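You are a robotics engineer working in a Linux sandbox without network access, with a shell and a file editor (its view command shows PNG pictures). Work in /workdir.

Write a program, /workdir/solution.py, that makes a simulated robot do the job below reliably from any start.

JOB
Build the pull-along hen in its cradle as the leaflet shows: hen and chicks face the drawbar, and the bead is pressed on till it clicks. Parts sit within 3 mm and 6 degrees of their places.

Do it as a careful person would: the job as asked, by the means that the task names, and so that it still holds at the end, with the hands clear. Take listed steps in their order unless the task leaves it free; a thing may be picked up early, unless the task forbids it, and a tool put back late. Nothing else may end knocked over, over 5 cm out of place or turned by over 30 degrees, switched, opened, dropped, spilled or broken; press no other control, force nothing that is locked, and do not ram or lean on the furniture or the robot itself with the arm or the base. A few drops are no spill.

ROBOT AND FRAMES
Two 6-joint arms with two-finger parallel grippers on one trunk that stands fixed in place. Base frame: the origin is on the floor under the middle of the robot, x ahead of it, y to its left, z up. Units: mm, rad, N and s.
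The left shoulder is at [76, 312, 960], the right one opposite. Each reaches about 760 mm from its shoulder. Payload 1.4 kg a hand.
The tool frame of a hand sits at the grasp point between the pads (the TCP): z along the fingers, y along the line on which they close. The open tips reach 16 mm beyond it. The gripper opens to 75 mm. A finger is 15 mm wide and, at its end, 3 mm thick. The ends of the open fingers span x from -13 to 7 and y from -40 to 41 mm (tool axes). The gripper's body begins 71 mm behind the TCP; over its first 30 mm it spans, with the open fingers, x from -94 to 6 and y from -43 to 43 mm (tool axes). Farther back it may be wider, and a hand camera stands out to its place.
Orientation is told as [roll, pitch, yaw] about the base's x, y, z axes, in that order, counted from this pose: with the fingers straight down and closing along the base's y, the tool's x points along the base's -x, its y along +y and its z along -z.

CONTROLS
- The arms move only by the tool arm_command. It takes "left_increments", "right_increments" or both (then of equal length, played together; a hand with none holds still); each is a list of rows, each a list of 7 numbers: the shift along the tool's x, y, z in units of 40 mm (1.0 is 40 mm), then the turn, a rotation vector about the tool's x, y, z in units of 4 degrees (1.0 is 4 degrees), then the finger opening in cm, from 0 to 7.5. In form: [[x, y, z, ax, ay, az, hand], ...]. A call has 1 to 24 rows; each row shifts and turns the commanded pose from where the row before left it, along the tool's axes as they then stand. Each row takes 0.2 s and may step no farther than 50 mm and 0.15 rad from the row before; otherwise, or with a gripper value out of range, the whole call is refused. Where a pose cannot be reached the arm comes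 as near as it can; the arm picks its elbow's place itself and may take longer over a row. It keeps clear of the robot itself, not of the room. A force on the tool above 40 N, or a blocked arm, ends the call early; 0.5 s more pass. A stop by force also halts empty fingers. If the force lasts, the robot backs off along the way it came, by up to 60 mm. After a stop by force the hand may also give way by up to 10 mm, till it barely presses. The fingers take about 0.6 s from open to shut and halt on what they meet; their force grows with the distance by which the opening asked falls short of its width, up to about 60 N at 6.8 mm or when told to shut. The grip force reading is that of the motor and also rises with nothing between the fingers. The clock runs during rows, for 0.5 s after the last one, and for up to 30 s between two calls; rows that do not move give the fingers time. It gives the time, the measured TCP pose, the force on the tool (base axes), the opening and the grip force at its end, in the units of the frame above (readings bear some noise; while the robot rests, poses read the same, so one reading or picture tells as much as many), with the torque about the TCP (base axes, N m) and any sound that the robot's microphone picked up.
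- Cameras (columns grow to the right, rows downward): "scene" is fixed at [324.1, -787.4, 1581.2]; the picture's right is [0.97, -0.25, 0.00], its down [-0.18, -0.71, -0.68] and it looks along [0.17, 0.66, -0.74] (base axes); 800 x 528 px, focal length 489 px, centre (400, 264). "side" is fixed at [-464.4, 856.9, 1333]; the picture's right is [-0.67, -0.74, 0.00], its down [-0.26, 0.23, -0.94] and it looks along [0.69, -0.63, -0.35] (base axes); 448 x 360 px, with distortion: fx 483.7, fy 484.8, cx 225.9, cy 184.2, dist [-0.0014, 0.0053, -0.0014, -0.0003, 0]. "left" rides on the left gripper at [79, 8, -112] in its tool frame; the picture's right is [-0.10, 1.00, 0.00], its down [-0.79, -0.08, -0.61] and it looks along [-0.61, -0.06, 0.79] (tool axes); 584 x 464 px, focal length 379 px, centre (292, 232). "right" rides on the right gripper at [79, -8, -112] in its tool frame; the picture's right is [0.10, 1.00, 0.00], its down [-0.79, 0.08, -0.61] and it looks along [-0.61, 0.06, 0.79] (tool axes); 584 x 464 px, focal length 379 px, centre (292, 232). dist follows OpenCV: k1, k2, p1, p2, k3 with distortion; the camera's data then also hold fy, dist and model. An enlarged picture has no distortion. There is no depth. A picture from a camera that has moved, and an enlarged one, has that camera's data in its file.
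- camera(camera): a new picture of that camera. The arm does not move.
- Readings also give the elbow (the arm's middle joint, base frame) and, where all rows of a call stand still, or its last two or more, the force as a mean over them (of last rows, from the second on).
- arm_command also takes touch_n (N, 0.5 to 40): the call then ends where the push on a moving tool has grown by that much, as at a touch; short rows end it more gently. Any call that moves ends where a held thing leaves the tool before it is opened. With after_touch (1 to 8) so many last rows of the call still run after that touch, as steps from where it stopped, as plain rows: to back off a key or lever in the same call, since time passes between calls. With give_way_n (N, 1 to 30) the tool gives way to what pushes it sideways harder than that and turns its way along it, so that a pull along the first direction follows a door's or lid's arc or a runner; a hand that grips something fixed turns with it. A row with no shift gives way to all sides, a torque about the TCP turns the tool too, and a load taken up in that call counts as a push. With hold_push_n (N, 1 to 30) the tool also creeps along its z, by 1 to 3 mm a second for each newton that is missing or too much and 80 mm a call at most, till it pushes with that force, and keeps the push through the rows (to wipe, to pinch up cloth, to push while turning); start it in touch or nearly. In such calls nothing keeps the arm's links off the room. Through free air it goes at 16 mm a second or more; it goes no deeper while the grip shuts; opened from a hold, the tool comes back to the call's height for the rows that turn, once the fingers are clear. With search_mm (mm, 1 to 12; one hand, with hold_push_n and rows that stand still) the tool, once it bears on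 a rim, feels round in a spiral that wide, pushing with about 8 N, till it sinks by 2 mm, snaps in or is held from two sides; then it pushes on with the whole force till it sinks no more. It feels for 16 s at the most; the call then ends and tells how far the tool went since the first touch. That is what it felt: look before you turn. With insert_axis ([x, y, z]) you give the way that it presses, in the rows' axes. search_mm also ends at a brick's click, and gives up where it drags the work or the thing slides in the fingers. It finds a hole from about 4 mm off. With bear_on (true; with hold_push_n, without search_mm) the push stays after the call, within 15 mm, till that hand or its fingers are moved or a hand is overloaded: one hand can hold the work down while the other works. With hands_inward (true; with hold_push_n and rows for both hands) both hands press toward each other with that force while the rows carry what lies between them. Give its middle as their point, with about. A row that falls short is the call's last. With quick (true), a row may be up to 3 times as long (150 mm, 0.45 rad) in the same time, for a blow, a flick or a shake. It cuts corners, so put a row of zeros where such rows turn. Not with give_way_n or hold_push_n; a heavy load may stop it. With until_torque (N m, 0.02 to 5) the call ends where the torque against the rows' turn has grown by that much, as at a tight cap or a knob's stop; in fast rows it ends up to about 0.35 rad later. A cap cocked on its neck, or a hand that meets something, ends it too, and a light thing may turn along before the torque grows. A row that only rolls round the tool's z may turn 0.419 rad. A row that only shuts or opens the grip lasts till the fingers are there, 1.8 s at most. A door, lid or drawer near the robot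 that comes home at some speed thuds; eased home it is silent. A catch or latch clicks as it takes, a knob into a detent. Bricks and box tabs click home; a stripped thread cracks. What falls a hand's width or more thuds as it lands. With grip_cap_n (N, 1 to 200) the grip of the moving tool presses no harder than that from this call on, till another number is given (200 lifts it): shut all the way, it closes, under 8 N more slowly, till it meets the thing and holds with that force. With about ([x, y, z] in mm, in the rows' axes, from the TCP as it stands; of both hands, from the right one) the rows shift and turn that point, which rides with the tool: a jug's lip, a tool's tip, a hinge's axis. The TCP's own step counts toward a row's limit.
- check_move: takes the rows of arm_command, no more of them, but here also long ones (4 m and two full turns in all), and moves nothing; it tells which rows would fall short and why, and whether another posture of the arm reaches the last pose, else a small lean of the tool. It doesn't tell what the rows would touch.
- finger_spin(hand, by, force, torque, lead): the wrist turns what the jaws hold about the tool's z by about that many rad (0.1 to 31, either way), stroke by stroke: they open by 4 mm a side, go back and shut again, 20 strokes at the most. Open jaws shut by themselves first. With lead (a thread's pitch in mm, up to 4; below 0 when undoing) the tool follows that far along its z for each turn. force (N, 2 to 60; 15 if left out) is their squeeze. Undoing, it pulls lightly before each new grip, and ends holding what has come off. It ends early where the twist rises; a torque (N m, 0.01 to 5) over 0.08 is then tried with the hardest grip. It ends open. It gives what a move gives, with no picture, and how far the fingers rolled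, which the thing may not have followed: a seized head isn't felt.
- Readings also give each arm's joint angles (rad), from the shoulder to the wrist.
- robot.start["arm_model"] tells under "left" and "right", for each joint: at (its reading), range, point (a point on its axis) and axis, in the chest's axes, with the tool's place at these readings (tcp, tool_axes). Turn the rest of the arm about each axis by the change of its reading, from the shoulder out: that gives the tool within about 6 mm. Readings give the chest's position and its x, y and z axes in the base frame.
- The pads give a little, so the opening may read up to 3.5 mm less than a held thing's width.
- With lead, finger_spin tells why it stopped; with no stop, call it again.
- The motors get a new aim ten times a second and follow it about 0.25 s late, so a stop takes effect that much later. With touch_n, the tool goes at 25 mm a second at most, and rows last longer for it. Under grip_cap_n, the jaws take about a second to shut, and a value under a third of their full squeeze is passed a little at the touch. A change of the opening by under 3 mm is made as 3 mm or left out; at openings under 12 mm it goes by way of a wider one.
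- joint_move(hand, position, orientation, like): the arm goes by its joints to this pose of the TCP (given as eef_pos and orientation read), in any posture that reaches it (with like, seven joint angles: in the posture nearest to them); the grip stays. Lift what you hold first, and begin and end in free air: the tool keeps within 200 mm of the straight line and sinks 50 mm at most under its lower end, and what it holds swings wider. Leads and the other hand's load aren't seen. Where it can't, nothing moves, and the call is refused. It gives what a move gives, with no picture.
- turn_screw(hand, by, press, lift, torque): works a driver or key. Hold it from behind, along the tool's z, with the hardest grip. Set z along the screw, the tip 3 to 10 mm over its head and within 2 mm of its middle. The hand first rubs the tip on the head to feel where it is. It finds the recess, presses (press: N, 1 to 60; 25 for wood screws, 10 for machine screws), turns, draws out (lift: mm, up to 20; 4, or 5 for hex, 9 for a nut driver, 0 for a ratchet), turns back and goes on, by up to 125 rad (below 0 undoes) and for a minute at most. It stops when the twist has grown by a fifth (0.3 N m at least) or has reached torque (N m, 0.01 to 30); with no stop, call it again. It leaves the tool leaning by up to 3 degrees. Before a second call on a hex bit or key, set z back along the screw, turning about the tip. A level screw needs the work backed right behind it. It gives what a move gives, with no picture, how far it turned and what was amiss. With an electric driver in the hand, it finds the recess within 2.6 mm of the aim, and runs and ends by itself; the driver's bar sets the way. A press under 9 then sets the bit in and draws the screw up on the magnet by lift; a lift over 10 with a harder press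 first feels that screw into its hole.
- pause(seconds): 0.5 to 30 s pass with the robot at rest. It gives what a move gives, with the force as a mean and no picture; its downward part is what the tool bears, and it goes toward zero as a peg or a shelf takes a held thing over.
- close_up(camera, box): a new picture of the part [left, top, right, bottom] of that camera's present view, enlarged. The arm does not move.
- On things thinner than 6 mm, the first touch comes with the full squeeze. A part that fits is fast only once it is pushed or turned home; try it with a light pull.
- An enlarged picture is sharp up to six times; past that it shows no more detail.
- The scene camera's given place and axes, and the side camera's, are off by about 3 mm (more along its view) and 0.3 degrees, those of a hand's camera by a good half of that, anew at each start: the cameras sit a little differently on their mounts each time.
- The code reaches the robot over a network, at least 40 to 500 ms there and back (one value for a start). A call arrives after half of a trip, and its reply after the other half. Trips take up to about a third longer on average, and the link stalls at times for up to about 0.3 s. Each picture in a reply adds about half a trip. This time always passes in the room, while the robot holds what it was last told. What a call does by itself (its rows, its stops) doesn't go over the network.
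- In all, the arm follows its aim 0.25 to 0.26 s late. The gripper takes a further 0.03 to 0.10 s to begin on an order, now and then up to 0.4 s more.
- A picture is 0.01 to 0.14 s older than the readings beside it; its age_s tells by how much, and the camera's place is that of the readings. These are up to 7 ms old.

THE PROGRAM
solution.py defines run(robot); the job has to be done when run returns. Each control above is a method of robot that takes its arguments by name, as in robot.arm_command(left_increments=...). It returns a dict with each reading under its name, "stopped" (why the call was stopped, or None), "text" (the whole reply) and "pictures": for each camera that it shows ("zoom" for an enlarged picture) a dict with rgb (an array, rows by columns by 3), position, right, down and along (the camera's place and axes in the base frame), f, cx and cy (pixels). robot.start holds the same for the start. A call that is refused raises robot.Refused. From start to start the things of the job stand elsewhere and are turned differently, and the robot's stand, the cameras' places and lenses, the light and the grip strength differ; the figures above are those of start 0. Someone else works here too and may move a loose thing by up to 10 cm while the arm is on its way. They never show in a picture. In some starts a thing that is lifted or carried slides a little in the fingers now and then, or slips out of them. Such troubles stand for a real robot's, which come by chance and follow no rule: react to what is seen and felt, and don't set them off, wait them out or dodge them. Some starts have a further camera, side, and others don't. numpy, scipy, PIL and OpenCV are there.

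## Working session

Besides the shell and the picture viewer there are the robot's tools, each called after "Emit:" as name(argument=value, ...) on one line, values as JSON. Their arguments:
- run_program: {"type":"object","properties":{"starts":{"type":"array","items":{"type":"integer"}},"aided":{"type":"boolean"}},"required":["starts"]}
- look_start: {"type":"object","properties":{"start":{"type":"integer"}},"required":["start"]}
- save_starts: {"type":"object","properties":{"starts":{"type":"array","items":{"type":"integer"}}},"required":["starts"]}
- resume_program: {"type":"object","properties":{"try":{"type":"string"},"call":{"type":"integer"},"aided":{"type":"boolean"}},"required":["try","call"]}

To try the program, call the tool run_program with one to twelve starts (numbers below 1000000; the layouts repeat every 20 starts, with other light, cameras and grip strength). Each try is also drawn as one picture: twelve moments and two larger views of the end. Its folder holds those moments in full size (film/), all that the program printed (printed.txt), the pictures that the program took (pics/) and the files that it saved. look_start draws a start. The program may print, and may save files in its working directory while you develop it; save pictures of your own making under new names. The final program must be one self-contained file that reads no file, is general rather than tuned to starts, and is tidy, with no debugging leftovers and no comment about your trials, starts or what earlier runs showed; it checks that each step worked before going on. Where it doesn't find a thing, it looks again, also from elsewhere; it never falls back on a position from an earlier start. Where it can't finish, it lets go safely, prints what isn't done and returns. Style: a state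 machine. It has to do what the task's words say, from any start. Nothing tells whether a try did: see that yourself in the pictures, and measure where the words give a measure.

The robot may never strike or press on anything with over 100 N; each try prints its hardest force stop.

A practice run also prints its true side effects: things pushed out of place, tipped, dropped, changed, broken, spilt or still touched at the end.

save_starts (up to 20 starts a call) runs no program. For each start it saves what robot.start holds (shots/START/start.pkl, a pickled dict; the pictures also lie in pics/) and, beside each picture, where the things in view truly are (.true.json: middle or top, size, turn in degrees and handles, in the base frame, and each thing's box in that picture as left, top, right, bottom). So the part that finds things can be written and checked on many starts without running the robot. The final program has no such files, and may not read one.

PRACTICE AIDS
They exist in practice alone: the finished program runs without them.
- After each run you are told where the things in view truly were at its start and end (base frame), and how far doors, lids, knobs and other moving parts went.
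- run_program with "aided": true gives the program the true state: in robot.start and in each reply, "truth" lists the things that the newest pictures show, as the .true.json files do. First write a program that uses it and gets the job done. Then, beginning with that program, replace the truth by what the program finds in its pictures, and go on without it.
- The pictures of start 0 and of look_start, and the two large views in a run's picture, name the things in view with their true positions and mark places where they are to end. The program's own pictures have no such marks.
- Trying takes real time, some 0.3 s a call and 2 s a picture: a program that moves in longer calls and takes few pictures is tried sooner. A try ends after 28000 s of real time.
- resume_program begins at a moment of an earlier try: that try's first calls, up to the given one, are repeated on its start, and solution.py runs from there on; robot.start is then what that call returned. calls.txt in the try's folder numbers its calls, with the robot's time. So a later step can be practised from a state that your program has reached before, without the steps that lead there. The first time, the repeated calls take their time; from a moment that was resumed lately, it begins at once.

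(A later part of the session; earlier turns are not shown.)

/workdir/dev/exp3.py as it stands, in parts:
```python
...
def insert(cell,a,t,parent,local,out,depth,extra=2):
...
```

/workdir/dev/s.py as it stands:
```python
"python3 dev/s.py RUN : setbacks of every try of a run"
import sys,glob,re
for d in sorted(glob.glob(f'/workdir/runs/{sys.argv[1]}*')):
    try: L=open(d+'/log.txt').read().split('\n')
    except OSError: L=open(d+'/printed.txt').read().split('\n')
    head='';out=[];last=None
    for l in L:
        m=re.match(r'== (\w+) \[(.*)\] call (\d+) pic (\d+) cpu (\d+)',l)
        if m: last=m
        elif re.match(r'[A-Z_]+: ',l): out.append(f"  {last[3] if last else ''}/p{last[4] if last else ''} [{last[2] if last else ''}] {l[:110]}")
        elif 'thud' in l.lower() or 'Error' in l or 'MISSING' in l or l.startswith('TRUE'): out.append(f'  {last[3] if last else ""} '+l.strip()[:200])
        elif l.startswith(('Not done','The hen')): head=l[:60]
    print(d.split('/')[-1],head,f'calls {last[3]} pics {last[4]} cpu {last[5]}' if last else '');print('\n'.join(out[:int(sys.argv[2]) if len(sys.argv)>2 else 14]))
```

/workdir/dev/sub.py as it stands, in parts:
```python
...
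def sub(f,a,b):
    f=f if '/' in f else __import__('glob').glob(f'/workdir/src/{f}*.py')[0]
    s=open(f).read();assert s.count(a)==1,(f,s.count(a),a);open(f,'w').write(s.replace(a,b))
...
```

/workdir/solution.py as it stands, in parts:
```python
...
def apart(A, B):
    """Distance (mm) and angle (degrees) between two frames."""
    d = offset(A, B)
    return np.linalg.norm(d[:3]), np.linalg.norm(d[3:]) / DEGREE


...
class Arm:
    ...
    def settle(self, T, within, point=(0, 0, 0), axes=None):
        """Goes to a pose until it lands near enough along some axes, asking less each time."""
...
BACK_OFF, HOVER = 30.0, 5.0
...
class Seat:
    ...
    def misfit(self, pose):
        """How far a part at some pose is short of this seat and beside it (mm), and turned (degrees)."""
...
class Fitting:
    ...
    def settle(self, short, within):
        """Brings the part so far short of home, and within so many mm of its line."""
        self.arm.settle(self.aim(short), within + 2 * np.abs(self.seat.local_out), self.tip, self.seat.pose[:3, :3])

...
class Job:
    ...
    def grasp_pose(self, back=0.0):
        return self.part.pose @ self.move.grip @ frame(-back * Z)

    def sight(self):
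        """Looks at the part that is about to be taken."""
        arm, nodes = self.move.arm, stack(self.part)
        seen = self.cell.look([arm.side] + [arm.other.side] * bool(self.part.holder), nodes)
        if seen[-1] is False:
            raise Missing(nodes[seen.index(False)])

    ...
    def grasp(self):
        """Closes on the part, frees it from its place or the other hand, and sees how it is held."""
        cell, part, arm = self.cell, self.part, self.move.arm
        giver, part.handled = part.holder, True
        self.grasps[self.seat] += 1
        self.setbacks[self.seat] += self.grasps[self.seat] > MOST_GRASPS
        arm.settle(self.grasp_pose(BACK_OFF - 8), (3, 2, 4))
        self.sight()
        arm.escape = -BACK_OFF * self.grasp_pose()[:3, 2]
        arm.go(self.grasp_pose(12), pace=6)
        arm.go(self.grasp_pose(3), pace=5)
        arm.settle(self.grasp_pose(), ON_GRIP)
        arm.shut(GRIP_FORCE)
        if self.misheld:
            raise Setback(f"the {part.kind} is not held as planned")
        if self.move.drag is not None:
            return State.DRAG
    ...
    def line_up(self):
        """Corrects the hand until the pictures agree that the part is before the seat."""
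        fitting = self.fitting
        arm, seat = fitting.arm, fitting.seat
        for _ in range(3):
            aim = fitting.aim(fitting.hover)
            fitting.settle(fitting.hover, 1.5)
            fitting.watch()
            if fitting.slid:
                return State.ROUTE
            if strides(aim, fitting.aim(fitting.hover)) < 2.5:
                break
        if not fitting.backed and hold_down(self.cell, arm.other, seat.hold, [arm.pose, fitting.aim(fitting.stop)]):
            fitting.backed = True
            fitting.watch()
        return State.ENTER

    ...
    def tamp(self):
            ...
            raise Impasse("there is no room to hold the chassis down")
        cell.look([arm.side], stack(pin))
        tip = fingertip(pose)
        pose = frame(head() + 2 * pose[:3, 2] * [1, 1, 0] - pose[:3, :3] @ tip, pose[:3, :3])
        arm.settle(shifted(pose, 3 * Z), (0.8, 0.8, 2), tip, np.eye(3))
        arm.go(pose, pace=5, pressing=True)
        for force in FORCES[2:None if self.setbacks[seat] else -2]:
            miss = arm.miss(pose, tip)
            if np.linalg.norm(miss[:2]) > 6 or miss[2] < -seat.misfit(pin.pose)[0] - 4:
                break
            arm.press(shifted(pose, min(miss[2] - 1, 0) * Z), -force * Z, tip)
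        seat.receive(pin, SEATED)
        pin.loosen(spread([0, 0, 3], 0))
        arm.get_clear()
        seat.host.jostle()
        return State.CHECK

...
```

```bash
cd /workdir && cat dev/sub.py && python3 - <<'E'
import sys; sys.path.insert(0,'dev')
from sub import *
sub('m_','''        arm.settle(self.grasp_pose(BACK_OFF - 8), (3, 2, 4))
        self.sight()
        arm.escape''','''        for _ in range(3):
            arm.settle(self.grasp_pose(BACK_OFF - 8), (3, 2, 4))
            self.sight()
            if apart(arm.pose, self.grasp_pose(BACK_OFF - 8))[0] < 7:
                break
        arm.escape''')
sub('m_','''miss[2] < -seat.misfit(pin.pose)[0] - 4:''','''miss[2] < -seat.misfit(pin.pose)[0] - 1:''')
E
dev/b full && wc -l solution.py
```

```text
import os;os.chdir('/workdir')
def sub(f,a,b):
    f=f if '/' in f else __import__('glob').glob(f'/workdir/src/{f}*.py')[0]
    s=open(f).read();assert s.count(a)==1,(f,s.count(a),a);open(f,'w').write(s.replace(a,b))
def between(f,a,b,new):
    "replaces from a up to (not including) b"
    f=f if '/' in f else __import__('glob').glob(f'/workdir/src/{f}*.py')[0]
    s=open(f).read();assert s.count(a)==1,(f,s.count(a),a);i=s.index(a);j=s.index(b,i+1) if b else len(s);open(f,'w').write(s[:i]+new+s[j:])
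3148 solution.py
```

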